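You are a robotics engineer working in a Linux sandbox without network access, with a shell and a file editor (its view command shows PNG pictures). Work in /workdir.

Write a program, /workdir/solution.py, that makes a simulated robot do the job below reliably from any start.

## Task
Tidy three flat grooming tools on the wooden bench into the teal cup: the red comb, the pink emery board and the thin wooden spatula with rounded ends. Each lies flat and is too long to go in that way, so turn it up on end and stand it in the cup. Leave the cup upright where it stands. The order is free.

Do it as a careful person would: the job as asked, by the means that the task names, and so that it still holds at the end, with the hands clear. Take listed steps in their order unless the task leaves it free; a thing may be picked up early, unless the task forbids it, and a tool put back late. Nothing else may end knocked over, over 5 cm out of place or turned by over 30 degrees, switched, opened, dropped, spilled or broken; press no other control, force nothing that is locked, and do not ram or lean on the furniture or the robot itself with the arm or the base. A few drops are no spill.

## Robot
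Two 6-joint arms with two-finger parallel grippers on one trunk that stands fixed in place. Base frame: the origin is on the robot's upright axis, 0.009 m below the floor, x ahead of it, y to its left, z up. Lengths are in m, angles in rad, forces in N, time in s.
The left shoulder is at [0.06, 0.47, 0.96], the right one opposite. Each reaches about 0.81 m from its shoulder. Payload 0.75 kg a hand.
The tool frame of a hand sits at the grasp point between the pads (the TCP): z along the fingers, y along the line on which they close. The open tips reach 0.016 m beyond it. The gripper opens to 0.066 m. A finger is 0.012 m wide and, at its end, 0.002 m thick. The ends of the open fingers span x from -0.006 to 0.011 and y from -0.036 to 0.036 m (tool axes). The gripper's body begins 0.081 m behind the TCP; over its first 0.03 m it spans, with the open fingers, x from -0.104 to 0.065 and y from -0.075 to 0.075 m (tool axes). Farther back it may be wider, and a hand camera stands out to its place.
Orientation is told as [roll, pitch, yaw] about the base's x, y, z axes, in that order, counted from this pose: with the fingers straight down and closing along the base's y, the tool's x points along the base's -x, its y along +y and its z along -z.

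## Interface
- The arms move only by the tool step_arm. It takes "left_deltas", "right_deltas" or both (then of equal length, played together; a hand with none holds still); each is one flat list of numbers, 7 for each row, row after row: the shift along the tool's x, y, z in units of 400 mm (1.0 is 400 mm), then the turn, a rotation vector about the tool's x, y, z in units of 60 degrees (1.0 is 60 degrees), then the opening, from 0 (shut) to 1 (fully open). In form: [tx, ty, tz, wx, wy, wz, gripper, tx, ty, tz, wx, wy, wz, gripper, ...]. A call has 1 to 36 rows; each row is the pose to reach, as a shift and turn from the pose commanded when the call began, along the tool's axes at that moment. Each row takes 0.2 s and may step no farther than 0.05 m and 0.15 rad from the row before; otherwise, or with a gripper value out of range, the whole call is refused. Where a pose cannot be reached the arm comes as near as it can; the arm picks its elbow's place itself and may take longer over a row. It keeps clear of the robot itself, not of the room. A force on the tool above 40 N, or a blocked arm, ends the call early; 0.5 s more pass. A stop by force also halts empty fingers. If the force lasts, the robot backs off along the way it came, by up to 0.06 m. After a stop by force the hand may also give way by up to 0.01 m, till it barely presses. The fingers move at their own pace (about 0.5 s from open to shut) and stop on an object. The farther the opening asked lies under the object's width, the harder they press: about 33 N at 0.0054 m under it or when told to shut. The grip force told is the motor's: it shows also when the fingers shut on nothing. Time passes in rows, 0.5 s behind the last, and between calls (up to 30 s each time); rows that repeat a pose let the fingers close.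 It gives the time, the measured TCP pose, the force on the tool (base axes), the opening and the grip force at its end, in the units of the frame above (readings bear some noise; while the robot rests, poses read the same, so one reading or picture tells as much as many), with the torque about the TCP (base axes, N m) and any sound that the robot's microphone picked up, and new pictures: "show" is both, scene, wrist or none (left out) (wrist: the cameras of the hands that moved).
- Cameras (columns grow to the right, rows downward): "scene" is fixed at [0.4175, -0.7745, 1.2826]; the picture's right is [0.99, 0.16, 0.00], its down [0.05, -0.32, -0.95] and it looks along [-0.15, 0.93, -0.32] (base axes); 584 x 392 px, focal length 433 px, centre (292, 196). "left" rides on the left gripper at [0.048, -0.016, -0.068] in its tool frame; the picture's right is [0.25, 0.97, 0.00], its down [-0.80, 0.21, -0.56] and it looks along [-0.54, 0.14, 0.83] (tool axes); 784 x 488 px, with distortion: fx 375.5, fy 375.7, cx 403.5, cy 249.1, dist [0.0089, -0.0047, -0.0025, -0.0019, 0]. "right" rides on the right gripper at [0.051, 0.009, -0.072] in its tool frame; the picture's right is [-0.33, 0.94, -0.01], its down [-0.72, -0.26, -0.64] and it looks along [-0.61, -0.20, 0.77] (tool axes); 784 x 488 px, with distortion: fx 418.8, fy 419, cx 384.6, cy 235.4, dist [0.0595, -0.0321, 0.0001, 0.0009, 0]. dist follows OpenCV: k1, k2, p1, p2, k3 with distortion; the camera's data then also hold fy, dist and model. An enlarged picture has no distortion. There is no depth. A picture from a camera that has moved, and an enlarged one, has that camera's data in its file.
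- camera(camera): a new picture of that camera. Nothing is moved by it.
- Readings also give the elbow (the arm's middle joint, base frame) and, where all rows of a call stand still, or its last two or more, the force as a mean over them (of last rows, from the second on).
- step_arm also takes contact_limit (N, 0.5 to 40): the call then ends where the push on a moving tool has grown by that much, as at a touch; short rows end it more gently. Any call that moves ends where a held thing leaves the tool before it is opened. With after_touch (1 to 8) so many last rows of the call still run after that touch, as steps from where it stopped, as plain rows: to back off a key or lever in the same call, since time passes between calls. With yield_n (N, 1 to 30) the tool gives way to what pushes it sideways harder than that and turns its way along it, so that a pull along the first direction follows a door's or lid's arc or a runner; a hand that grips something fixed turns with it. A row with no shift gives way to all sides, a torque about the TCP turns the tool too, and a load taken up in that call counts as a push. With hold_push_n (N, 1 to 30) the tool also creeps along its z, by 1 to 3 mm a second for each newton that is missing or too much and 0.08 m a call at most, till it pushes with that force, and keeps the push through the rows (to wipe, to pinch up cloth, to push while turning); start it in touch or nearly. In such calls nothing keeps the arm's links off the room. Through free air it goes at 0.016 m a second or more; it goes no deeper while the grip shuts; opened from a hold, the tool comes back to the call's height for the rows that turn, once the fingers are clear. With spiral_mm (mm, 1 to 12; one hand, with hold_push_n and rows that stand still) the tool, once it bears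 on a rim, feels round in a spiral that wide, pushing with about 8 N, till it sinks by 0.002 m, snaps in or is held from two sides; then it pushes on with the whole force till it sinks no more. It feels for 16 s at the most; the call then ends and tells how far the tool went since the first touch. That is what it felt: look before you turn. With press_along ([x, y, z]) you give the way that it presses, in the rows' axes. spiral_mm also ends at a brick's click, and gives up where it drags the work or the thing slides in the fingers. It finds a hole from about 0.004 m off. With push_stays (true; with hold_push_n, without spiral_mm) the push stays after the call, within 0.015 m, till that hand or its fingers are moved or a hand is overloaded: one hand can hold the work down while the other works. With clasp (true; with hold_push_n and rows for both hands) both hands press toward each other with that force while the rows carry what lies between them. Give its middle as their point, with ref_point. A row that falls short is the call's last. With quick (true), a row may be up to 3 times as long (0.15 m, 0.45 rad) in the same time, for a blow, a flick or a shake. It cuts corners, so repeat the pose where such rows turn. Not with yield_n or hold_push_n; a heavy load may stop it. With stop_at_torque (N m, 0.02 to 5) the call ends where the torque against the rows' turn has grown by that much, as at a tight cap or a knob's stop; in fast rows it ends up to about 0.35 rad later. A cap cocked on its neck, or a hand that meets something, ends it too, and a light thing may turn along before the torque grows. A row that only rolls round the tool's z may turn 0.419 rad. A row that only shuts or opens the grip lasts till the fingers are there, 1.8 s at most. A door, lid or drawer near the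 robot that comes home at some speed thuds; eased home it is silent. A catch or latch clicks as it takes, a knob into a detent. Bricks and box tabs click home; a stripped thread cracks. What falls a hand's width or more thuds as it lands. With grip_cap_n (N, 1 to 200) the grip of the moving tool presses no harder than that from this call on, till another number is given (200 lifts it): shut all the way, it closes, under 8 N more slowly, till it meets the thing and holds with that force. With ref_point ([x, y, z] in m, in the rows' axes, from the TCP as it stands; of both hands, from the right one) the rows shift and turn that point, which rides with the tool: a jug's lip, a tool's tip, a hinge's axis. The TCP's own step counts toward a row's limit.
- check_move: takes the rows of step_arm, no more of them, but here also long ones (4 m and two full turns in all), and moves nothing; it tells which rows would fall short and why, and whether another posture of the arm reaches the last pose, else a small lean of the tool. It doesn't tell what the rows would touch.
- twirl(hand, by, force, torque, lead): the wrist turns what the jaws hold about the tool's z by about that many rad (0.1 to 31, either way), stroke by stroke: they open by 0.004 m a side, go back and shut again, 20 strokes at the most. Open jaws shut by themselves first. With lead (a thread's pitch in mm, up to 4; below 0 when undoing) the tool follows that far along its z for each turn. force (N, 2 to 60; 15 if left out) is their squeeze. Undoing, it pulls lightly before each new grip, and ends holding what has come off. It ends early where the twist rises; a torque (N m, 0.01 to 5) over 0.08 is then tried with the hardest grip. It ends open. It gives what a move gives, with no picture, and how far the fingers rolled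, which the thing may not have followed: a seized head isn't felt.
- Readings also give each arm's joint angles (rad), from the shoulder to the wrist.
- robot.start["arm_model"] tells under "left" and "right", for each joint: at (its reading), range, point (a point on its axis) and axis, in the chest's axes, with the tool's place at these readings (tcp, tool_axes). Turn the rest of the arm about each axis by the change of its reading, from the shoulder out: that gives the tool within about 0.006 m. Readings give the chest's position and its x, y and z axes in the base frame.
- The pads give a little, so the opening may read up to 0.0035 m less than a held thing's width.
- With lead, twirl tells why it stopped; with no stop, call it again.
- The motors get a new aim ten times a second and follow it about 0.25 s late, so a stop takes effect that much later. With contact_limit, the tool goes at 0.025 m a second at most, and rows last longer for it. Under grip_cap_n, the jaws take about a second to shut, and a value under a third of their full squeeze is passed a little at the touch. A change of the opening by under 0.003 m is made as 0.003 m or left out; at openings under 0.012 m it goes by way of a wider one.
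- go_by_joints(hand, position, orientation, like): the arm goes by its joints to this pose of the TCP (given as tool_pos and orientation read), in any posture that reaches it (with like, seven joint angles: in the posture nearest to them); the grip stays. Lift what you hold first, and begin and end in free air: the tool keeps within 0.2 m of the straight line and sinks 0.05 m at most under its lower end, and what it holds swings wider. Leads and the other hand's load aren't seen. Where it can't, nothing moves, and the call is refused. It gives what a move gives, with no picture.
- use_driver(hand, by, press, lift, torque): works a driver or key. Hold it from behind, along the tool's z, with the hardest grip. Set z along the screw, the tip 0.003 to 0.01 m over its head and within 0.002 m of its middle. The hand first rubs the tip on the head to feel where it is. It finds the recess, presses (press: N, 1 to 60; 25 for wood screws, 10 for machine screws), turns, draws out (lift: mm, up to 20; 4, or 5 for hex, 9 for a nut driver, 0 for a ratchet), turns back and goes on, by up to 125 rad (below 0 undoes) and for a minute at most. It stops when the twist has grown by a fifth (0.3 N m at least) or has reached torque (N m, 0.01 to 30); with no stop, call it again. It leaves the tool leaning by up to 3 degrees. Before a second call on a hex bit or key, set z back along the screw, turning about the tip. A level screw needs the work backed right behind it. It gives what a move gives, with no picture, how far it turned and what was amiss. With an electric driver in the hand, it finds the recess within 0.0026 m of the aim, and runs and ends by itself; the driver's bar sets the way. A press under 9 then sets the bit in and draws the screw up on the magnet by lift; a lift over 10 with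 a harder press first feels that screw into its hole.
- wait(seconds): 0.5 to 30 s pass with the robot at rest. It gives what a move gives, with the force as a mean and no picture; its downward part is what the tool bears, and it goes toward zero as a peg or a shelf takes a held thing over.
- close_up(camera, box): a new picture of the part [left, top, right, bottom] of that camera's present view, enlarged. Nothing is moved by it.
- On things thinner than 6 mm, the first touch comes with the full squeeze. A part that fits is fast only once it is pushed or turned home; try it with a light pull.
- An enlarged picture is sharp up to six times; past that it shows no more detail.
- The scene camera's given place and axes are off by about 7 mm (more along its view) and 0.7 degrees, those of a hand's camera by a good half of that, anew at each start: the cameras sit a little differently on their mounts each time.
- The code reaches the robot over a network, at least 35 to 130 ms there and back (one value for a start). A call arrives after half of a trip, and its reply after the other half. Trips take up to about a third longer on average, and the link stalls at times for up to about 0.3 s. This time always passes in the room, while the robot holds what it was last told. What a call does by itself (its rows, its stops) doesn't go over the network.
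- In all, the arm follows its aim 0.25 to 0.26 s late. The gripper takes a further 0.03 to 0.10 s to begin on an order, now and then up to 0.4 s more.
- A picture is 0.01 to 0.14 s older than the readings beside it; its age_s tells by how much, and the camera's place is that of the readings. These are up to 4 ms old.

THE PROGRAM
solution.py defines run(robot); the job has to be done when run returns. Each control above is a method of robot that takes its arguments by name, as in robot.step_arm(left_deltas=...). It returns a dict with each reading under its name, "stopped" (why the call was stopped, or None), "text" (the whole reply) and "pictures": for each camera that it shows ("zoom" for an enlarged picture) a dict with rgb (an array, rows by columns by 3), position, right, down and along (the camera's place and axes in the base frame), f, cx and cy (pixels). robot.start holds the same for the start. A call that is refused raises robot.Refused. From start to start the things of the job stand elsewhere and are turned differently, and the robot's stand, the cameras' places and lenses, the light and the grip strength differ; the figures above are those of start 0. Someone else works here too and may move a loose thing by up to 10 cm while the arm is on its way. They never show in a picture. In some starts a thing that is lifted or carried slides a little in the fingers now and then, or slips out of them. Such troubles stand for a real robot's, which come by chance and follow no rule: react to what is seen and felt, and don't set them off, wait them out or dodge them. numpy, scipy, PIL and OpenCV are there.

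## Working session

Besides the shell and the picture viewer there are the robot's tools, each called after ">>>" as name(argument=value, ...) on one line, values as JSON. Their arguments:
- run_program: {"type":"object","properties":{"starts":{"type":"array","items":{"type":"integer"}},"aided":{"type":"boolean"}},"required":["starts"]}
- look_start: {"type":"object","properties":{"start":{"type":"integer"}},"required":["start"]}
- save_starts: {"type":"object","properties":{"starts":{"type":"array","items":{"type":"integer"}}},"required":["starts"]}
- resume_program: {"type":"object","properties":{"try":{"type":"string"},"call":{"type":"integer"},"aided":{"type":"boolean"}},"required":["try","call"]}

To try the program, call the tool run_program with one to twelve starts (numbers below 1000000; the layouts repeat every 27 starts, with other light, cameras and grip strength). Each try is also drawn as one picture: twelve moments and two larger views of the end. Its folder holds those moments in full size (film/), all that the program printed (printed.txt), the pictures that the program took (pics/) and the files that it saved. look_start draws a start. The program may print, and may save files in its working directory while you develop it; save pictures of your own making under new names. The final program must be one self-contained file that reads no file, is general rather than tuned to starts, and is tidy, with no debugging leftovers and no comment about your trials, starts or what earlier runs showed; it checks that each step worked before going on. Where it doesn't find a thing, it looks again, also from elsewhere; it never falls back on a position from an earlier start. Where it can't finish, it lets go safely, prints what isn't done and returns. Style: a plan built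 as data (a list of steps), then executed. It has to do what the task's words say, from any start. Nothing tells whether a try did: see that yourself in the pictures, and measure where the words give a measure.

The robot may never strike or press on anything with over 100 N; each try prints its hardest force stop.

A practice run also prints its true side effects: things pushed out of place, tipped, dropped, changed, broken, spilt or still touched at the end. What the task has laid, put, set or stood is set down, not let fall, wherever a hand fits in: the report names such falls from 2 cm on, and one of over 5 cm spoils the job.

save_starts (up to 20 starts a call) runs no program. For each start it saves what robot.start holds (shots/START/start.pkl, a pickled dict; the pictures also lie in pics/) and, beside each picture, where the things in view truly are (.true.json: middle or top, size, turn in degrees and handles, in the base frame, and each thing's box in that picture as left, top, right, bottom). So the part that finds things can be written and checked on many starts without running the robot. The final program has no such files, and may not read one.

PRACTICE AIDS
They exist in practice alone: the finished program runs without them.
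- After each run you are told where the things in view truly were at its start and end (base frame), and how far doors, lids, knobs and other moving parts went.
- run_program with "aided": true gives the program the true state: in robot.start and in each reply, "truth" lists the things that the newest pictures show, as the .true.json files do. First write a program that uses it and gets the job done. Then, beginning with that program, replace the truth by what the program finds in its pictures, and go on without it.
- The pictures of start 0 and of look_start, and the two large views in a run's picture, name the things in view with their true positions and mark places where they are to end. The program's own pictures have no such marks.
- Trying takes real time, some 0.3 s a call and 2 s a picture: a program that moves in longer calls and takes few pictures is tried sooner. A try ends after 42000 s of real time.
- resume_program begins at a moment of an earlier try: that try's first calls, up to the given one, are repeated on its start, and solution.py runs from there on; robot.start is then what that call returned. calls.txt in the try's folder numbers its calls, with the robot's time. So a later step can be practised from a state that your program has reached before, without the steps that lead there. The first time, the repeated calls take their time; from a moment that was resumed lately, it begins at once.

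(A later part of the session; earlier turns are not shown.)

View /workdir/pics/a.png

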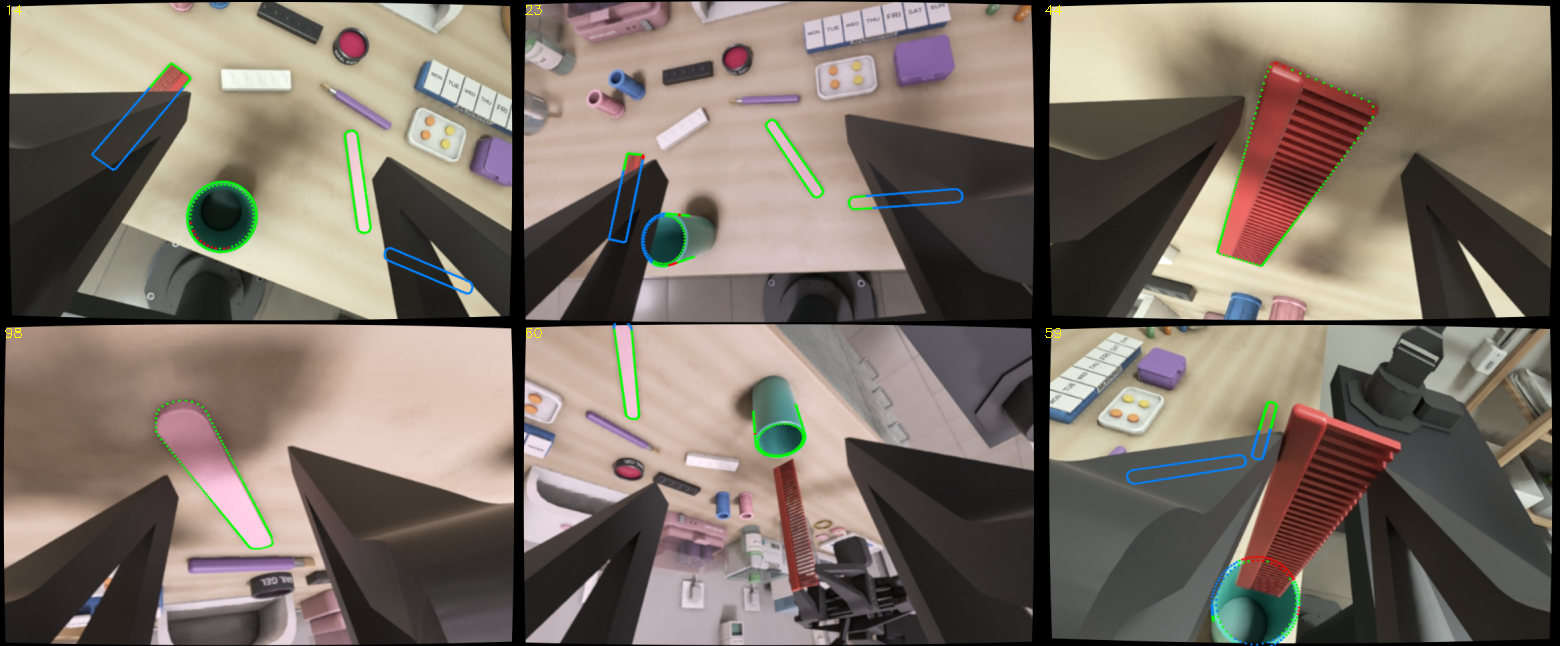

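```bash
cd /workdir && ls -la . src dev runs && cat src/a_head.py src/b_arm.py
```

```text
.:
total 52
drwxr-xr-x  8 agent agent  4096 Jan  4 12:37 .
drwxr-xr-x 22 root  root   4096 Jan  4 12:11 ..
drwxr-xr-x  2 agent agent  4096 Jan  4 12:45 dev
drwxr-xr-x  2 agent agent  4096 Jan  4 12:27 pics
drwxr-xr-x  6 agent agent  4096 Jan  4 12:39 runs
drwxr-xr-x 18 agent agent  4096 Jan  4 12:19 shots
-rw-r--r--  1 agent agent 17739 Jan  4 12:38 solution.py
drwxr-xr-x  2 agent agent  4096 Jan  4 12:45 src
drwxr-xr-x  3 agent agent  4096 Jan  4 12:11 start0

dev:
total 108
drwxr-xr-x 2 agent agent  4096 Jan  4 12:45 .
drwxr-xr-x 8 agent agent  4096 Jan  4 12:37 ..
-rw-r--r-- 1 agent agent  1273 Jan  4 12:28 an1.py
-rw-r--r-- 1 agent agent  3451 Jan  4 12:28 base.py
-rw-r--r-- 1 agent agent  1109 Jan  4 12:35 colstat.py
-rw-r--r-- 1 agent agent  1366 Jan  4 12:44 common.py
-rw-r--r-- 1 agent agent  1985 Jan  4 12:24 e1.py
-rw-r--r-- 1 agent agent  1767 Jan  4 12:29 e2.py
-rw-r--r-- 1 agent agent  4222 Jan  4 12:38 e3.py
-rw-r--r-- 1 agent agent   968 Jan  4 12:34 feat.py
-rw-r--r-- 1 agent agent 25495 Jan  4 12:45 lib.py
-rw-r--r-- 1 agent agent   410 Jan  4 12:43 lm.py
-rw-r--r-- 1 agent agent   594 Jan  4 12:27 mont.py
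-rw-r--r-- 1 agent agent   807 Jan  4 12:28 ov.py
-rw-r--r-- 1 agent agent  2387 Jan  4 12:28 pnp.py
-rw-r--r-- 1 agent agent   447 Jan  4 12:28 pnp0.py
-rw-r--r-- 1 agent agent   790 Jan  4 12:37 rec.py
-rw-r--r-- 1 agent agent  1024 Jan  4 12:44 v1.py
-rw-r--r-- 1 agent agent  2421 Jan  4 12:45 v2.py
-rw-r--r-- 1 agent agent  2345 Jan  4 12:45 v3.py

runs:
total 24
drwxr-xr-x 6 agent agent 4096 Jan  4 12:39 .
drwxr-xr-x 8 agent agent 4096 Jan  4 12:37 ..
drwxr-xr-x 4 agent agent 4096 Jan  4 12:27 002_start0
drwxr-xr-x 4 agent agent 4096 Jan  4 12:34 003_start3
drwxr-xr-x 4 agent agent 4096 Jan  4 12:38 004_start2
drwxr-xr-x 4 agent agent 4096 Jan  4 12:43 005_start2

src:
total 44
drwxr-xr-x 2 agent agent  4096 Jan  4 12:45 .
drwxr-xr-x 8 agent agent  4096 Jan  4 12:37 ..
-rw-r--r-- 1 agent agent  4346 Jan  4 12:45 a_head.py
-rw-r--r-- 1 agent agent  8447 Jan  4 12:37 b_arm.py
-rw-r--r-- 1 agent agent 10622 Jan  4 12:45 c_vision.py
-rw-r--r-- 1 agent agent  2080 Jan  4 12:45 d_belief.py
"""Stand the comb, the emery board and the wooden spatula in the teal cup.

Each tool is pinched by its edges near one end with the fingers leaning, turned
until it hangs down, and lowered to the cup's floor while the free hand watches.
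It is left leaning on a part of the rim of its own, so the middle stays free.
One Kalman filter, fed with outlines from the hand cameras, holds the places of
the things, the bench's height and the errors of the arms' readings.
"""
import itertools
from dataclasses import dataclass

import cv2
import numpy as np
from scipy.spatial.transform import Rotation

UP = np.array([0.0, 0.0, 1.0])
DEGREE = np.pi / 180
SIDES = {"left": 1, "right": -1}

FINGERS_DOWN = np.diag([-1.0, 1.0, -1.0])
FULL_GAP = 0.066
FINGER_CORNER = np.array([0.0085, 0.0, 0.016])

BENCH_HEIGHT, BENCH_SPREAD = 0.86, 0.015
WORK_AREA = (0.14, 0.74), (-0.50, 0.50)


@dataclass(frozen=True)
class Shape:
    """Nominal size of a thing; tint weighs log R, G, B so that it stands out from the bench by about 1."""
    name: str
    length: float
    width: float
    height: float
    corner: float
    tint: tuple


COMB = Shape("comb", 0.160, 0.033, 0.005, 0.002, (1.6, -1.6, 0.0))
EMERY_BOARD = Shape("emery board", 0.150, 0.018, 0.005, 0.008, (4.6, -6.9, 2.3))
SPATULA = Shape("spatula", 0.150, 0.018, 0.004, 0.008, (8.0, 0.0, -8.0))
CUP = Shape("cup", 0.068, 0.068, 0.100, 0.034, (-2.0, 2.0, 0.0))
CUP_WALL, CUP_FLOOR, CUP_FOOT = 0.003, 0.004, 0.030
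TOOLS = (COMB, EMERY_BOARD, SPATULA)


class Setback(Exception):
    """A step did not work out."""


# ---------------------------------------------------------------- geometry

def unit(vectors):
    vectors = np.asarray(vectors, float)
    return vectors / np.maximum(np.linalg.norm(vectors, axis=-1, keepdims=True), 1e-12)


def turn(vector):
    return cv2.Rodrigues(np.asarray(vector, float))[0]


def turn_vector(matrix):
    return Rotation.from_matrix(matrix).as_rotvec()


def heading(angle):
    return np.array([np.cos(angle), np.sin(angle), 0.0])


def bearing(vector):
    return np.arctan2(vector[1], vector[0])


def wrapped(angle):
    return (angle + np.pi) % (2 * np.pi) - np.pi


def angle_about(axis, first, second):
    return np.arctan2(axis @ np.cross(first, second), first @ second - (first @ axis) * (second @ axis))


class Pose:
    """A rigid frame: its origin and its axes as columns."""

    def __init__(self, place=(0.0, 0.0, 0.0), axes=np.eye(3)):
        self.place, self.axes = np.asarray(place, float), np.asarray(axes, float)

    @staticmethod
    def from_vector(vector):
        return Pose(vector[:3], turn(vector[3:6]))

    def __matmul__(self, other):
        return Pose(self.apply(other.place), self.axes @ other.axes)

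    def apply(self, points):
        return np.asarray(points) @ self.axes.T + self.place

    def inverse(self):
        return Pose(-self.place @ self.axes, self.axes.T)

    def shifted(self, by):
        return Pose(self.place + by, self.axes)

    def gap_to(self, other):
        """Distance and angle between two poses."""
        cosine = (np.trace(self.axes.T @ other.axes) - 1) / 2
        return np.linalg.norm(other.place - self.place), np.arccos(np.clip(cosine, -1, 1))


def leaning(yaw, lean):
    """Hand axes with the fingers tipped from straight down toward the bearing yaw."""
    return turn(yaw * UP) @ turn([0, -lean, 0]) @ FINGERS_DOWN


def box_points(*spans, spacing=0.02):
    return np.array(list(itertools.product(
        *(np.linspace(low, high, int(abs(high - low) / spacing) + 2) for low, high in spans))))


def finger_points(gap, side, depths=(0.0, 0.02, 0.04, 0.06, 0.08)):
    """Corners of slices through one tapering finger, so far behind its tip, in the hand's frame."""
    return np.array([(x, side * (gap / 2 + y), FINGER_CORNER[2] - depth) for depth in depths
                     for x in (-0.0011 - 0.346 * depth, FINGER_CORNER[0] + 0.205 * depth)
                     for y in (0.092 * depth, 0.0021 + 0.43 * depth)])


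HAND_BODY = np.vstack([
    box_points((-0.025, 0.030), (-0.075, 0.075), (-0.105, -0.081), spacing=0.03),
    box_points((0.035, 0.065), (-0.035, 0.035), (-0.100, -0.062), spacing=0.04),
    box_points((-0.104, -0.040), (-0.025, 0.025), (-0.140, -0.088), spacing=0.03),
    box_points((-0.035, 0.035), (-0.040, 0.040), (-0.230, -0.120), spacing=0.045)])


# ---------------------------------------------------------------- arms

class Kinematics:
    """Forward and inverse kinematics of one arm, elbow up and wrist bent forward."""

    def __init__(self, model, chest):
        self.at = np.array(model["at"])
        self.range = np.array(model["range"])
        self.points = np.array(model["point"]) + chest
        self.axes = unit(model["axis"])
        self.home = Pose(np.array(model["tcp"]) + chest, turn(turn_vector(np.transpose(model["tool_axes"]))))
        self.shoulder = self.points[1]

    def link(self, joints, count):
        """How the link behind the first count joints has moved from the model's posture."""
        moved = Pose()
        for point, axis, angle in zip(self.points[:count], self.axes, joints - self.at):
            step = turn(axis * angle)
            moved = moved @ Pose(point - step @ point, step)
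        return moved

    def forward(self, joints):
        return self.link(joints, 7) @ self.home

    def forearm(self, joints):
        return self.link(joints, 4).apply(np.linspace(self.points[3], self.points[5], 10))

    def inverse(self, pose):
        """Joint angles for a pose, or None beyond the arm's length."""
        elbow, wrist, fingers = self.points[3], self.points[5], self.home.axes[:, 2]
        upper, fore = elbow - self.shoulder, wrist - elbow
        whole = pose @ self.home.inverse()
        goal = whole.apply(wrist) - self.shoulder
        bend = (goal @ goal - upper @ upper - fore @ fore) / (2 * np.linalg.norm(upper) * np.linalg.norm(fore))
        if abs(bend) >= 1:
            return None
        axes, by = self.axes, np.zeros(7)
        by[0] = angle_about(axes[0], upper + fore, goal)
        by[3] = np.arccos(bend) - angle_about(axes[3], upper, fore)
        by[1] = angle_about(axes[1], upper + turn(axes[3] * by[3]) @ fore, turn(-axes[0] * by[0]) @ goal)
        rest = (turn(axes[0] * by[0]) @ turn(axes[1] * (by[1] + by[3]))).T @ whole.axes
        by[5] = np.arccos(np.clip(unit(fore) @ rest @ fingers, -1, 1)) - angle_about(axes[5], fore, fingers)
        by[4] = angle_about(axes[4], turn(axes[5] * by[5]) @ fingers, rest @ fingers)
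        rest = (turn(axes[4] * by[4]) @ turn(axes[5] * by[5])).T @ rest
        by[6] = angle_about(axes[6], self.home.axes[:, 0], rest @ self.home.axes[:, 0])
        return wrapped(self.at + by)

    def strain(self, joints):
        """0 for an easy posture, more near a joint's end or a straight elbow or wrist, infinite past them."""
        if joints is None:
            return np.inf
        to_ends = np.delete(np.minimum(joints - self.range[:, 0], self.range[:, 1] - joints), 2).min()
        room = np.array([(to_ends - 0.03) / 0.25, (joints[3] - 0.30) / 0.55, (joints[5] - 0.20) / 0.45])
        return np.inf if room.min() < 0 else float((np.maximum(1 - room, 0) ** 2).sum())


class Arm:
    """One arm, driven along joint paths with its sag and friction made up for."""

    def __init__(self, robot, side):
        self.robot, self.side = robot, side
        self.kinematics = Kinematics(robot.start["arm_model"][side], robot.start["chest position"])
        self.opening = FULL_GAP
        self.read(robot.start)
        self.aim, self.aim_known = self.joints, False

    def read(self, reply):
        axes = Rotation.from_euler("xyz", reply[f"{self.side}_orientation"]).as_matrix() @ FINGERS_DOWN
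        self.pose = Pose(reply[f"{self.side}_tool_pos"], axes)
        self.joints = np.array(reply[f"{self.side}_joint angles"])
        self.force = np.array(reply[f"{self.side}_force"])
        self.gap = reply[f"{self.side}_finger_gap"]

    @staticmethod
    def lag(joints):
        """Middle and half width of the band by which each joint trails its aim."""
        load = 0.019 + 0.015 * np.sin(joints[1])
        return (np.array([0, -load, 0, -0.007, 0.006 * np.sin(joints[4]), 0, 0]),
                np.array([0.0025, 0.007 + 0.5 * load, 1e-9, 0.006, 0.003, 0.004, 0.003]))

    def anchor(self):
        """In free air, make the commanded pose known by commanding it outright."""
        if self.aim_known:
            return
        aim = self.joints + self.lag(self.joints)[0]
        pose = self.kinematics.forward(aim)
        orientation = Rotation.from_matrix(pose.axes @ FINGERS_DOWN).as_euler("xyz")
        try:
            reply = self.robot.go_by_joints(hand=self.side, position=pose.place.tolist(),
                                            orientation=orientation.tolist(), like=aim.tolist())
        except self.robot.Refused:
            return
        self.read(reply)
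        self.aim, self.aim_known = aim, not reply["stopped"]

    def command(self, aims):
        """Send joint aims as rows; a call that ends early is a Setback."""
        forward, rows = self.kinematics.forward, []
        for last, aim in zip([self.aim, *aims], aims):
            distance, angle = forward(last).gap_to(forward(aim))
            rows += list(np.linspace(last, aim, int(max(distance / 0.045, angle / 0.135)) + 2)[1:])
        for part in np.array_split(rows, -(-len(rows) // 21)):
            back, deltas = forward(self.aim).inverse(), []
            for aim in part:
                step = back @ forward(aim)
                deltas += [*step.place / 0.4, *turn_vector(step.axes) / (60 * DEGREE), self.opening / FULL_GAP]
            try:
                reply = self.robot.step_arm(**{f"{self.side}_deltas": [float(value) for value in deltas]})
            except self.robot.Refused as refusal:
                raise Setback(f"a move was refused: {refusal}") from refusal
            self.read(reply)
            self.aim = part[-1]
            if reply["stopped"]:
                self.aim, self.aim_known = self.joints, False
                raise Setback(f"the {self.side} arm stopped: {reply['stopped']}")

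    def follow(self, path):
        """Go through joint postures, leading each joint by its lag in the way it moves."""
        middle, half = self.lag(self.joints)
        slack, aims = np.clip((self.aim - self.joints - middle) / half, -3, 3), []
        for last, joints in zip([self.joints, *path], path):
            step = joints - last
            beyond = np.maximum(slack * np.sign(step) - 1, 0) * np.exp(-abs(step) / 0.05)
            slack = np.where(step > 0, np.minimum(slack + step / 0.0015, 1 + beyond),
                             np.maximum(slack + step / 0.0015, -1 - beyond))
            middle, half = self.lag(joints)
            aims.append(joints + middle + half * slack)
        self.command(aims + aims[-1:])

    def solve(self, pose):
        joints = self.kinematics.inverse(pose)
        if np.isinf(self.kinematics.strain(joints)):
            raise Setback(f"a pose is out of the {self.side} arm's reach")
        return joints

    def glide(self, goal, step=0.015):
        """Move the hand along a straight line."""
        distance, angle = self.pose.gap_to(goal)
        spin = turn_vector(goal.axes @ self.pose.axes.T)
        parts = np.linspace(0, 1, int(max(distance, angle * 0.2) / step) + 2)[1:]
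        self.follow([self.solve(Pose(self.pose.place + part * (goal.place - self.pose.place),
                                     turn(part * spin) @ self.pose.axes)) for part in parts])

    def settle(self, goal, step=0.015):
        """Glide to a pose and correct what is left."""
        for _ in range(3):
            distance, angle = self.pose.gap_to(goal)
            if distance < 0.002 and angle < 0.7 * DEGREE:
                break
            self.glide(goal, step)

    def push(self, by):
        """Shift the aim alone, whether or not the hand can follow."""
        self.command([self.aim + self.solve(self.pose.shifted(by)) - self.solve(self.pose)] * 2)

    def feel_down(self, limit):
        """Lower the hand in small steps until something bears it; False if nothing does within limit."""
        heights = [self.pose.place[2]]
        while heights[0] - heights[-1] < limit and len(heights) < 8 + limit / 0.002:
            self.push(-0.002 * UP)
            heights.append(self.pose.place[2])
            middle, half = self.lag(self.joints)
            pressing = (self.aim - self.joints - middle - half)[1] > 0.004
            if pressing and len(heights) > 2 and heights[-3] - heights[-1] < 0.001:
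                return True
        return False

    def grip(self, opening):
        self.opening = min(opening, FULL_GAP)
        self.command([self.aim] * 4)
```

```bash
cd /workdir && cat src/c_vision.py src/d_belief.py
```

```text
# ---------------------------------------------------------------- pictures

def ring(shape, height, inset=0.0):
    """Points round a shape's plan at one height, in its own frame (origin under its middle, x along it)."""
    points = []
    for quarter, (x, y) in enumerate([(1, 1), (-1, 1), (-1, -1), (1, -1)]):
        centre = [x * (shape.length / 2 - shape.corner), y * (shape.width / 2 - shape.corner), height]
        points += [centre + (shape.corner - inset) * heading((quarter + part) * np.pi / 2)
                   for part in (np.arange(12) + 0.5) / 12]
    return np.array(points)


def solid(shape):
    return np.vstack([ring(shape, 0.0, CUP.corner - CUP_FOOT if shape is CUP else 0.0), ring(shape, shape.height)])


def outward(pixels):
    """Outward normals of closed convex outlines."""
    tangents = np.roll(pixels, -1, axis=-2) - np.roll(pixels, 1, axis=-2)
    normals = unit(tangents[..., ::-1] * [1, -1])
    return normals * np.sign((normals * (pixels - pixels.mean(axis=-2, keepdims=True))).sum(-1, keepdims=True))


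def varied(points, changes):
    """Points under each of several changes: a shift, a turn vector and a relative growth."""
    changes = np.atleast_2d(changes)
    axes = Rotation.from_rotvec(changes[:, 3:6]).as_matrix() * (1 + changes[:, 6, None, None])
    return points @ axes.transpose(0, 2, 1) + changes[:, None, :3]


def grown(mask, size):
    return cv2.dilate(np.uint8(mask), np.ones((size, size), np.uint8)) > 0


@dataclass
class Fit:
    """Outlines fitted to a picture: the change of pose found, and where the picture bears it out."""
    change: np.ndarray
    covariance: np.ndarray
    surprise: float
    points: np.ndarray
    visible: np.ndarray
    agreeing: np.ndarray

    @property
    def seen(self):
        return self.visible.sum() / max(len(self.visible), 1)

    @property
    def support(self):
        return self.agreeing.sum() / max(self.visible.sum(), 1)

    def end_supports(self, shape):
        """The support at each end of a tool that is in view."""
        ends = [self.visible & (way * self.points[:, 0] > shape.length / 2 - 0.004) for way in (-1, 1)]
        return [self.agreeing[end].mean() for end in ends if end.sum() > 4]


class View:
    """An undistorted hand camera picture. Poses given to its methods are in the camera's frame."""

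    def __init__(self, picture, side, gap, hand, bench):
        self.side, self.gap = side, gap
        self.focal = np.array([picture["f"], picture.get("fy", picture["f"])])
        self.centre = np.array([picture["cx"], picture["cy"]]) - 0.5
        matrix = np.vstack([np.column_stack([np.diag(self.focal), self.centre]), UP])
        rgb = np.asarray(picture["rgb"], np.float32)
        planes = cv2.undistort(np.dstack([rgb, np.ones_like(rgb[..., 0])]), matrix,
                               np.array(picture.get("dist", np.zeros(5)), float))
        self.outside = cv2.erode(planes[..., 3], np.ones((5, 5), np.uint8), borderValue=0) < 0.99
        self.hidden = self.outside.copy()
        for finger in (-1, 1):
            self.hidden |= grown(self.region(hand.apply(finger_points(gap, finger))), 7)

        logs = np.log(cv2.GaussianBlur(planes[..., :3], (0, 0), 1.0) + 8)
        wood = self.region(bench.apply(box_points((0.30, 0.56), (-0.45, 0.45), (0, 0)))) & ~self.hidden
        colours = logs[wood if wood.sum() > 2000 else ~self.hidden][::5]
        colours = colours[colours[:, 1] > np.percentile(colours[:, 1], 80) - 0.4]
        self.colour = logs - np.median(colours, axis=0)

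    def project(self, points):
        return np.clip(points[..., :2] / np.maximum(points[..., 2:], 1e-4) * self.focal + self.centre, -2e4, 2e4)

    def region(self, points):
        """The pixels that a convex body covers."""
        mask, points = np.zeros(self.outside.shape, np.uint8), points[points[:, 2] > 0.008]
        if len(points):
            cv2.fillConvexPoly(mask, cv2.convexHull(np.int32(self.project(points).round())), 1)
        return mask > 0

    def tint(self, shape):
        """How much each pixel looks like the shape rather than the bench; NaN where the fingers are."""
        tint = np.clip(self.colour @ np.float32(shape.tint), -1.5, 3.0)
        if shape in (EMERY_BOARD, SPATULA):
            tint[grown(self.colour[..., 0] - self.colour[..., 1:].max(axis=2) > 0.33, 7)] = 0
        return np.where(self.hidden, np.nan, tint)

    @staticmethod
    def sample(image, pixels):
        return cv2.remap(image, np.float32(pixels), None, cv2.INTER_LINEAR, borderValue=np.nan)

    def silhouette(self, corners, pose, count):
        """Points of a convex body's own frame, evenly round its outline as seen from here."""
        hull = cv2.convexHull(np.float32(self.project(pose.apply(corners))), returnPoints=False)[:, 0]
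        loop = corners[np.append(hull, hull[0])]
        run = np.append(0, np.cumsum(np.linalg.norm(np.diff(loop, axis=0), axis=1)))
        stations = np.linspace(0, run[-1], count, endpoint=False)
        return np.column_stack([np.interp(stations, run, column) for column in loop.T])

    def score(self, shape, pose, changes, margin, tint):
        """For each change of pose, the mean contrast between the shape's inside and its surroundings."""
        edge = self.silhouette(solid(shape), pose, 36)
        reach = (shape.length - shape.width) / 2
        core = np.clip(edge, [-reach, 0, shape.height / 2], [reach, 0, shape.height / 2])
        inner = edge + (core - edge) * (0.3 if shape is CUP else 0.7)
        scores = []
        for part in np.array_split(changes, len(changes) // 5000 + 1):
            pixels = self.project(pose.apply(varied(edge, part)))
            contrast = (self.sample(tint, self.project(pose.apply(varied(inner, part))))
                        - np.maximum(self.sample(tint, pixels + margin * outward(pixels)), -0.5))
            scores.append(np.nan_to_num(np.clip(contrast, -0.3, 0.8) - 0.25).mean(axis=1))
        return np.concatenate(scores)

    def edges(self, image, pixels, normals, reach):
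        """Offset and height of the strongest outward drop along each normal; NaN where it is covered."""
        steps = np.arange(-reach - 3, reach + 4)
        profiles = self.sample(image, pixels[:, None] + steps[:, None] * normals[:, None])
        profiles = (np.roll(profiles, 1, axis=0) + profiles + np.roll(profiles, -1, axis=0)) / 3
        drops = (profiles[:, :-4] + profiles[:, 1:-3] - profiles[:, 3:-1] - profiles[:, 4:]) / 2
        covered = np.isnan(drops[:, reach + 1])
        drops = np.nan_to_num(drops)
        best = (drops[:, 1:-1] * (1 - 0.4 * (steps[3:-3] / reach) ** 2)).argmax(axis=1) + 1
        before, peak, after = (drops[np.arange(len(best)), best + shift] for shift in (-1, 0, 1))
        nudge = np.clip((after - before) / np.maximum(2 * (2 * peak - before - after), 1e-6), -1, 1)
        return best - reach - 1 + nudge, np.where(covered, np.nan, peak)

    def rough_fit(self, shape, pose, prior, tint):
        """The best of random changes, drawn ever closer round the best so far."""
        random, root = np.random.default_rng(0), np.linalg.cholesky(prior)
        edge = ring(shape, shape.height)[::6]
        trial = self.project(pose.apply(varied(edge, random.normal(size=(50, 7)) @ root.T)))
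        scatter = np.mean(np.linalg.norm(trial - self.project(pose.apply(edge)), axis=-1))
        best = np.zeros((1, 7))
        for width in (1.3, 0.5, 0.25, 0.12):
            draws = np.vstack([best, random.choice(best, 900) + width * random.normal(size=(900, 7))])
            scores = self.score(shape, pose, draws @ root.T, np.clip(0.6 * width * scatter, 4, 16), tint)
            best = draws[np.argsort(0.002 * (draws ** 2).sum(axis=1) - scores)[:15]]
        return root @ best[0]

    def fine_fit(self, outlines, pose, prior, change, reaches):
        """Pull outlines onto the picture's edges.

        outlines(pose) lists closed loops as (points, image, which points count). An eighth
        unknown lets blur swell all of them alike.
        """
        change = np.append(change, 0.0)
        stiffness = np.eye(8) / 0.7 ** 2
        stiffness[:7, :7] = np.linalg.inv(prior)
        for reach in reaches:
            parts = []
            for points, image, counted in outlines(pose @ Pose.from_vector(change)):
                pixels = self.project(pose.apply(varied(points, change[:7] + 1e-5 * np.eye(8, 7, -1))))
                normals = outward(pixels[0])
                slopes = np.vstack([((pixels[1:] - pixels[0]) * normals).sum(axis=2) / 1e-5, np.ones(len(points))])
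                found = self.edges(image, pixels[0] + change[7] * normals, normals, reach)
                parts.append([column[counted] for column in (points, slopes.T, *found)])
            points, slopes, offsets, heights = (np.concatenate(column) for column in zip(*parts))
            step = np.zeros(8)
            for _ in range(4):
                weights = (heights > 0.2) / (1 + ((offsets - slopes @ step) / (0.35 * reach)) ** 2) / 3.0 ** 2
                covariance = np.linalg.inv(stiffness + slopes.T @ (weights[:, None] * slopes))
                step = covariance @ (slopes.T @ (weights * offsets) - stiffness @ change)
            change = change + step
        tolerance = np.clip(0.0007 * self.focal[0] / pose.apply(points)[:, 2], 2.0, 3.5)
        return Fit(change[:7], covariance[:7, :7], float(np.sqrt(change @ stiffness @ change)), points,
                   np.isfinite(heights), (heights > 0.2) & (abs(offsets - slopes @ step) < tolerance))

    def fit(self, shape, pose, prior, shown):
        """Fit a thing near a pose. shown(points) tells which points of its own frame count."""
        tint = self.tint(shape)
        shade = np.where(self.hidden, np.nan, -2 * self.colour[..., 1])

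        def outlines(now):
            edge, mouth = self.silhouette(solid(shape), now, 160), ring(CUP, CUP.height, CUP_WALL)
            return [(edge, tint, shown(edge))] + [(mouth, shade, shown(mouth))] * (shape is CUP)

        return self.fine_fit(outlines, pose, prior, self.rough_fit(shape, pose, prior, tint), (10, 7, 5, 4, 4))

    def fit_fingers(self, hand, prior):
        """Fit the outlines of the camera's own two fingers."""
        shade = np.where(self.outside, np.nan, np.clip(-2 * self.colour.max(axis=2), 0.3, 3.0))

        def outlines(now):
            loops = [self.silhouette(finger_points(self.gap, finger, (0, 0.045)), now, 130) for finger in (-1, 1)]
            return [(loop, shade, loop[:, 2] > -0.02) for loop in loops]

        return self.fine_fit(outlines, hand, prior, np.zeros(7), (60, 45, 30, 15, 8, 5, 4))


# ---------------------------------------------------------------- what is known

class Belief:
    """A Gaussian over named blocks of numbers."""

    def __init__(self):
        self.blocks, self.mean, self.covariance = {}, np.zeros(0), np.zeros((0, 0))

    def __getitem__(self, name):
        return self.mean[self.blocks[name]]

    def reset(self, name, spread, keep=0.0):
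        """Forget a block, or all but the share keep of it, in favour of zero with this spread."""
        if name not in self.blocks:
            self.blocks[name] = len(self.mean) + np.arange(len(spread))
            self.mean, self.covariance = np.pad(self.mean, (0, len(spread))), np.pad(self.covariance, (0, len(spread)))
        block = self.blocks[name]
        self.mean[block] *= keep
        self.covariance[block] *= keep
        self.covariance[:, block] *= keep
        self.loosen(name, np.sqrt(1 - keep ** 2) * np.asarray(spread))

    def loosen(self, name, spread):
        block = self.blocks[name]
        self.covariance[block, block] += np.square(spread)

    def slopes(self, function):
        """How function(), which reads this belief, changes with each of its numbers."""
        value, columns = function(), []
        for index in range(len(self.mean)):
            self.mean[index] += 1e-5
            columns.append((function() - value) / 1e-5)
            self.mean[index] -= 1e-5
        return np.column_stack(columns)

    def absorb(self, slopes, change, covariance):
        """Take in that the quantities with these slopes proved to be off by change, with this covariance."""
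        prior = slopes @ self.covariance @ slopes.T
        gain = np.linalg.solve(prior, slopes @ self.covariance).T
        self.mean += gain @ change
        self.covariance -= gain @ (prior - covariance) @ gain.T
        self.covariance = (self.covariance + self.covariance.T) / 2


def spread(millimetres, degrees):
    """Standard deviations of a pose's shift and turn."""
    return np.concatenate([np.broadcast_to(millimetres, 3) / 1000, np.broadcast_to(degrees, 3) * DEGREE])
```

```bash
cd /workdir && cat dev/rec.py dev/e3.py dev/common.py dev/v3.py dev/lm.py dev/mont.py
```

```text
import pickle
np.set_printoptions(precision=4, suppress=True, linewidth=200)
TRUE = {'comb': 'wide comb', 'emery board': 'emery board', 'spatula': 'wooden spatula', 'cup': 'rinse cup'}
class Rec:
    def __init__(self, robot):
        self._r = robot; self.start = robot.start; self.Refused = robot.Refused
        self.log = [('start', {}, dict(robot.start))]
        self.truth = {t['name']: t for t in robot.start.get('truth', [])}
    def __getattr__(self, name):
        f = getattr(self._r, name)
        def g(**kw):
            r = f(**kw); self.log.append((name, kw, dict(r)))
            if r['pictures']: self.truth.update({t['name']: t for t in r.get('truth', [])})
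            return r
        return g
    def save(self):
        pickle.dump(self.log, open('log.pkl', 'wb'))

def run(robot):
    robot = Rec(robot)
    out = open('dbg.txt', 'w')
    try:
        main(robot, lambda *a: print(len(robot.log) - 1, *a, file=out, flush=True))
    finally:
        robot.save()

def swing(a, goal):
    q = a.solve(goal)
    fine = [a.kinematics.forward(x) for x in np.linspace(a.joints, q, 12)]
    n = int(11 * max(max(d / 0.03, t / 0.11) for d, t in (x.gap_to(y) for x, y in zip(fine, fine[1:])))) + 2
    a.follow(list(np.linspace(a.joints, q, n)[1:]))

def main(robot, P):
    arms = {s: Arm(robot, s) for s in SIDES}
    look = lambda c: robot.camera(camera=c)
    def err(a, g): return ((a.pose.place - g.place) * 1000).round(1), (turn_vector(a.pose.axes @ g.axes.T) / DEGREE).round(1), a.force
    T = lambda s: robot.truth[TRUE[s.name]]
    z0 = T(CUP)['foot_top_z'][0]
    cup = lambda: np.array([*T(CUP)['centre'][:2], z0])
    def watch(a):
        yaw = bearing(cup() - a.kinematics.shoulder) + SIDES[a.side] * 0.1
        swing(a, Pose(cup() - 0.22 * heading(yaw) + 0.31 * UP, leaning(yaw, 22 * DEGREE)))
    for s, a in arms.items():
        a.anchor(); swing(a, Pose([0.24, 0.3 * SIDES[s], 1.2], leaning(-0.5 * SIDES[s], 0))); look(s)
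    for s, a in arms.items():
        k = SIDES[s]
        for g in (Pose([0.42, 0.2 * k, 1.17], leaning(1.0 * k, -25 * DEGREE)), Pose([0.36, 0.15 * k, 1.2], leaning(np.pi, -45 * DEGREE)), Pose([0.38, 0.05 * k, 1.17], leaning(np.pi, -45 * DEGREE))):
            swing(a, g); P('swing', *err(a, g)); look(s)
        watch(a); look(s)
    for shape, side, az, sign in ((COMB, 'left', -100, 1), (EMERY_BOARD, 'right', 105, 1), (SPATULA, 'right', 5, 1)):
        a = arms[side]; other = 'left' if side == 'right' else 'right'
        look('scene')
        def grasp(yaw, lean):
            g = np.array([*T(shape)['centre'][:2], z0]) - heading(yaw) * (shape.length / 2 - 0.018)
            A = leaning(yaw, lean * DEGREE)
            return Pose(g - A @ FINGER_CORNER, A)
        y0 = T(shape)['yaw'] * DEGREE + (0 if shape is COMB else np.pi / 2)
        K = a.kinematics
        yaw, lean = min(itertools.product((y0, y0 + np.pi), (20, 25, 30, 35)), key=lambda c: K.strain(K.inverse(grasp(*c))) + K.strain(K.inverse(grasp(*c).shifted(0.17 * UP))) + abs(c[1] - 28) * 0.01)
        g = grasp(yaw, lean); P(shape.name, yaw, lean)
        a.opening = shape.width + 0.024
        swing(a, g.shifted(0.17 * UP)); look(side)
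        a.settle(g.shifted(0.05 * UP), 0.025); look(side); g = grasp(yaw, lean)
        a.glide(g.shifted(0.015 * UP)); P('glide', *err(a, g.shifted(0.015 * UP)))
        a.settle(g.shifted(0.015 * UP)); P('settle', *err(a, g.shifted(0.015 * UP))); look(side)
        P('feel', a.feel_down(0.03), *err(a, g)); look(side); look(other)
        a.grip(0); look(side); P('gap', a.gap, T(shape))
        a.glide(a.pose.shifted(0.04 * UP), 0.01); look(side); P('gap', a.gap, T(shape))
        a.glide(a.pose.shifted(0.13 * UP), 0.025)
        tool = Pose(g.apply(FINGER_CORNER) + heading(yaw) * (shape.length - 0.018) + shape.height / 2 * UP, turn(yaw * UP))
        hand_in_tool = tool.inverse() @ g
        az *= DEGREE
        def hang(r, h, tilt):
            return Pose(cup() + r * heading(az) + h * UP, turn(az * UP) @ turn([0, np.pi / 2 + tilt * DEGREE, 0]) @ turn([np.pi, 0, 0])) @ hand_in_tool
        swing(a, hang(-0.08, 0.19, 0)); look(side); look(other)
        a.settle(hang(0, 0.19, 0)); look(side); look(other)
        a.settle(hang(0, 0.125, 0)); look(side); look(other); P('rim', *err(a, hang(0, 0.125, 0)), T(shape), T(CUP)['centre'])
        off = np.array([*(cup() - T(shape)['centre'])[:2], 0])
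        a.settle(hang(0, 0.112, 7 * sign).shifted(off)); look(other); P('rim2', T(shape))
        e = hang(0.010 * sign, 0.018, 7 * sign).shifted(off)
        a.glide(e, 0.008); look(other); P('in', *err(a, e), T(shape))
        P('feel', a.feel_down(0.025), *err(a, e)); look(other); look(side); P(T(shape), T(CUP))
        a.grip(shape.width + 0.01); look(other); P('open', T(shape), T(CUP))
        a.glide(a.pose.shifted(-0.05 * a.pose.axes[:, 2]))
        a.glide(a.pose.shifted(0.07 * UP - 0.03 * heading(az)), 0.025)
        a.opening = FULL_GAP
        watch(a); look(other); look(side); P('end', T(shape), T(CUP))
import sys; sys.path.insert(0,'/workdir/dev')
from lib import *
import pickle, json, time
from mont import mont
np.set_printoptions(precision=1,suppress=True,linewidth=200)
TRUE = {'comb': 'wide comb', 'emery board': 'emery board', 'spatula': 'wooden spatula', 'cup': 'rinse cup'}
def hand_of(r,side): return Pose(r[side+'_tool_pos'],Rotation.from_euler('xyz',r[side+'_orientation']).as_matrix()@FINGERS_DOWN)
def cam_of(c): return Pose(c['position'],turn(turn_vector(np.array([c['right'],c['down'],c['along']]).T)))
def true_pose(shape,t):
    return Pose([*t['centre'][:2],t['centre'][2]-shape.height/2],turn((t['yaw']*DEGREE+(np.pi/2 if shape in (EMERY_BOARD,SPATULA) else 0))*UP))
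def pictures(run):
    log=pickle.load(open(run+'/log.pkl','rb')); last={}; truth={}
    for i,(n,kw,r) in enumerate(log):
        last.update(r)
        if r['pictures']: truth.update({t['name']:t for t in r.get('truth',[])})
        for side,c in r['pictures'].items():
            if side in SIDES: yield i,side,c,dict(last),dict(truth)
def undist(c):
    K=np.array([[c['f'],0,c['cx']],[0,c.get('fy',c['f']),c['cy']],[0,0,1]])
    return cv2.undistort(np.array(c['rgb'])[:,:,::-1].copy(),K,np.array(c['dist'],float))
def draw(im,trace):
    for p,v,a in zip(*trace): cv2.circle(im,np.int32(np.round(p*4)),5,(0,255,0) if a else (0,0,255) if v else (255,128,0),-1,cv2.LINE_AA,2)
from common import *
def truehand(run,verbose=True):
    mounts={}; out=[]; ims={}
    for i,side,c,r,truth in pictures(run):
        cam=cam_of(c); hand=hand_of(r,side); z0=truth['rinse cup']['foot_top_z'][0]
        if side not in mounts:
            m=hand.inverse()@cam
            v=View(c,side,r[side+'_finger_gap'],m.inverse(),cam.inverse()@Pose([0,0,z0]))
            B=Belief(); B.reset('m',spread([2.5,2.5,5.5],0.3)); B.reset('s',[1e-4])
            def rel():
                d=m@(m@Pose.from_vector(B['m'])).inverse(); return np.r_[d.place,turn_vector(d.axes),B['s']]
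            H=B.slopes(rel); f=v.fit_fingers(m.inverse(),H@B.covariance@H.T); B.absorb(H,f.change,f.covariance)
            if verbose: print(side,'mount',B['m']*1000,f.support)
            mounts[side]=m@Pose.from_vector(B['m'])
        m=mounts[side]
        v=View(c,side,r[side+'_finger_gap'],m.inverse(),cam.inverse()@Pose([0,0,z0]))
        B=Belief(); B.reset('h',spread(8,3))
        im=undist(c); n=0; txt=''
        for shape in (CUP,)+TOOLS:
            t=truth[TRUE[shape.name]]
            if t['tilt']>1 or t['foot_top_z'][0]>z0+0.002: continue
            B.reset(shape,np.r_[spread(0.4,0.3),0.003]); T=true_pose(shape,t)
            now=lambda:(hand@Pose.from_vector(B['h'])@m).inverse()@T@Pose.from_vector(B[shape])
            p=now()
            def rel():
                d=p.inverse()@now(); return np.r_[d.place,turn_vector(d.axes),B[shape][6]]
            if p.place[2]<0.03 or abs(p.place[:2]/p.place[2]).max()>1.2: continue
            H=B.slopes(rel); f=v.fit(shape,p,H@B.covariance@H.T,lambda P:P[:,2]>(0.04 if shape is CUP else -1))
            draw(im,(v.project(p.apply(varied(f.points,f.change)[0])),f.visible,f.agreeing))
            if f.seen>0.3: txt+=' %s %.1f %.2f %.1f'%(shape.name[:2],f.seen,f.support,f.surprise)
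            if f.seen>0.3 and f.support>0.6: B.absorb(H,f.change,f.covariance); n+=1
        ims[i]=im
        if n:
            x=B['h']; out.append((i,side,np.array(r[side+'_joint angles']),hand,x.copy(),B.covariance[:6,:6].copy()))
            if verbose: print(i,side[0],'tool',x[:3]*1000,x[3:]/DEGREE,'world',hand.axes@x[:3]*1000,txt)
    return out,ims
if __name__=='__main__':
    out,ims=truehand(sys.argv[1])
    ix=list(map(int,sys.argv[2:]))
    if ix: mont([ims[i] for i in ix],'pics/a.png',3,520,ix)
import sys,pickle,numpy as np
from mont import mont
log=pickle.load(open(sys.argv[1]+'/log.pkl','rb'))
if len(sys.argv)==2: print([(i,list(r['pictures'])[0][0]) for i,(n,k,r) in enumerate(log) if r['pictures']])
else:
    ix=list(map(int,sys.argv[4:]))
    mont([np.array(list(log[i][2]['pictures'].values())[0]['rgb'])[:,:,::-1].copy() for i in ix],'/workdir/pics/a.png',int(sys.argv[2]),int(sys.argv[3]),ix)
import sys, cv2, numpy as np, os
def mont(ims, out, cols=3, w=520, labels=None):
    h = int(w*488/784)
    ims=[cv2.resize(i,(w,h),interpolation=cv2.INTER_AREA) for i in ims]
    if labels:
        for i,l in zip(ims,labels): cv2.putText(i,str(l),(4,14),0,0.45,(0,255,255),1)
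    while len(ims)%cols: ims.append(np.zeros_like(ims[0]))
    cv2.imwrite(out,np.vstack([np.hstack(ims[i:i+cols]) for i in range(0,len(ims),cols)]))
if __name__=='__main__':
    mont([cv2.imread(f) for f in sys.argv[4:]], sys.argv[1], int(sys.argv[2]), int(sys.argv[3]), [os.path.basename(f) for f in sys.argv[4:]])
```

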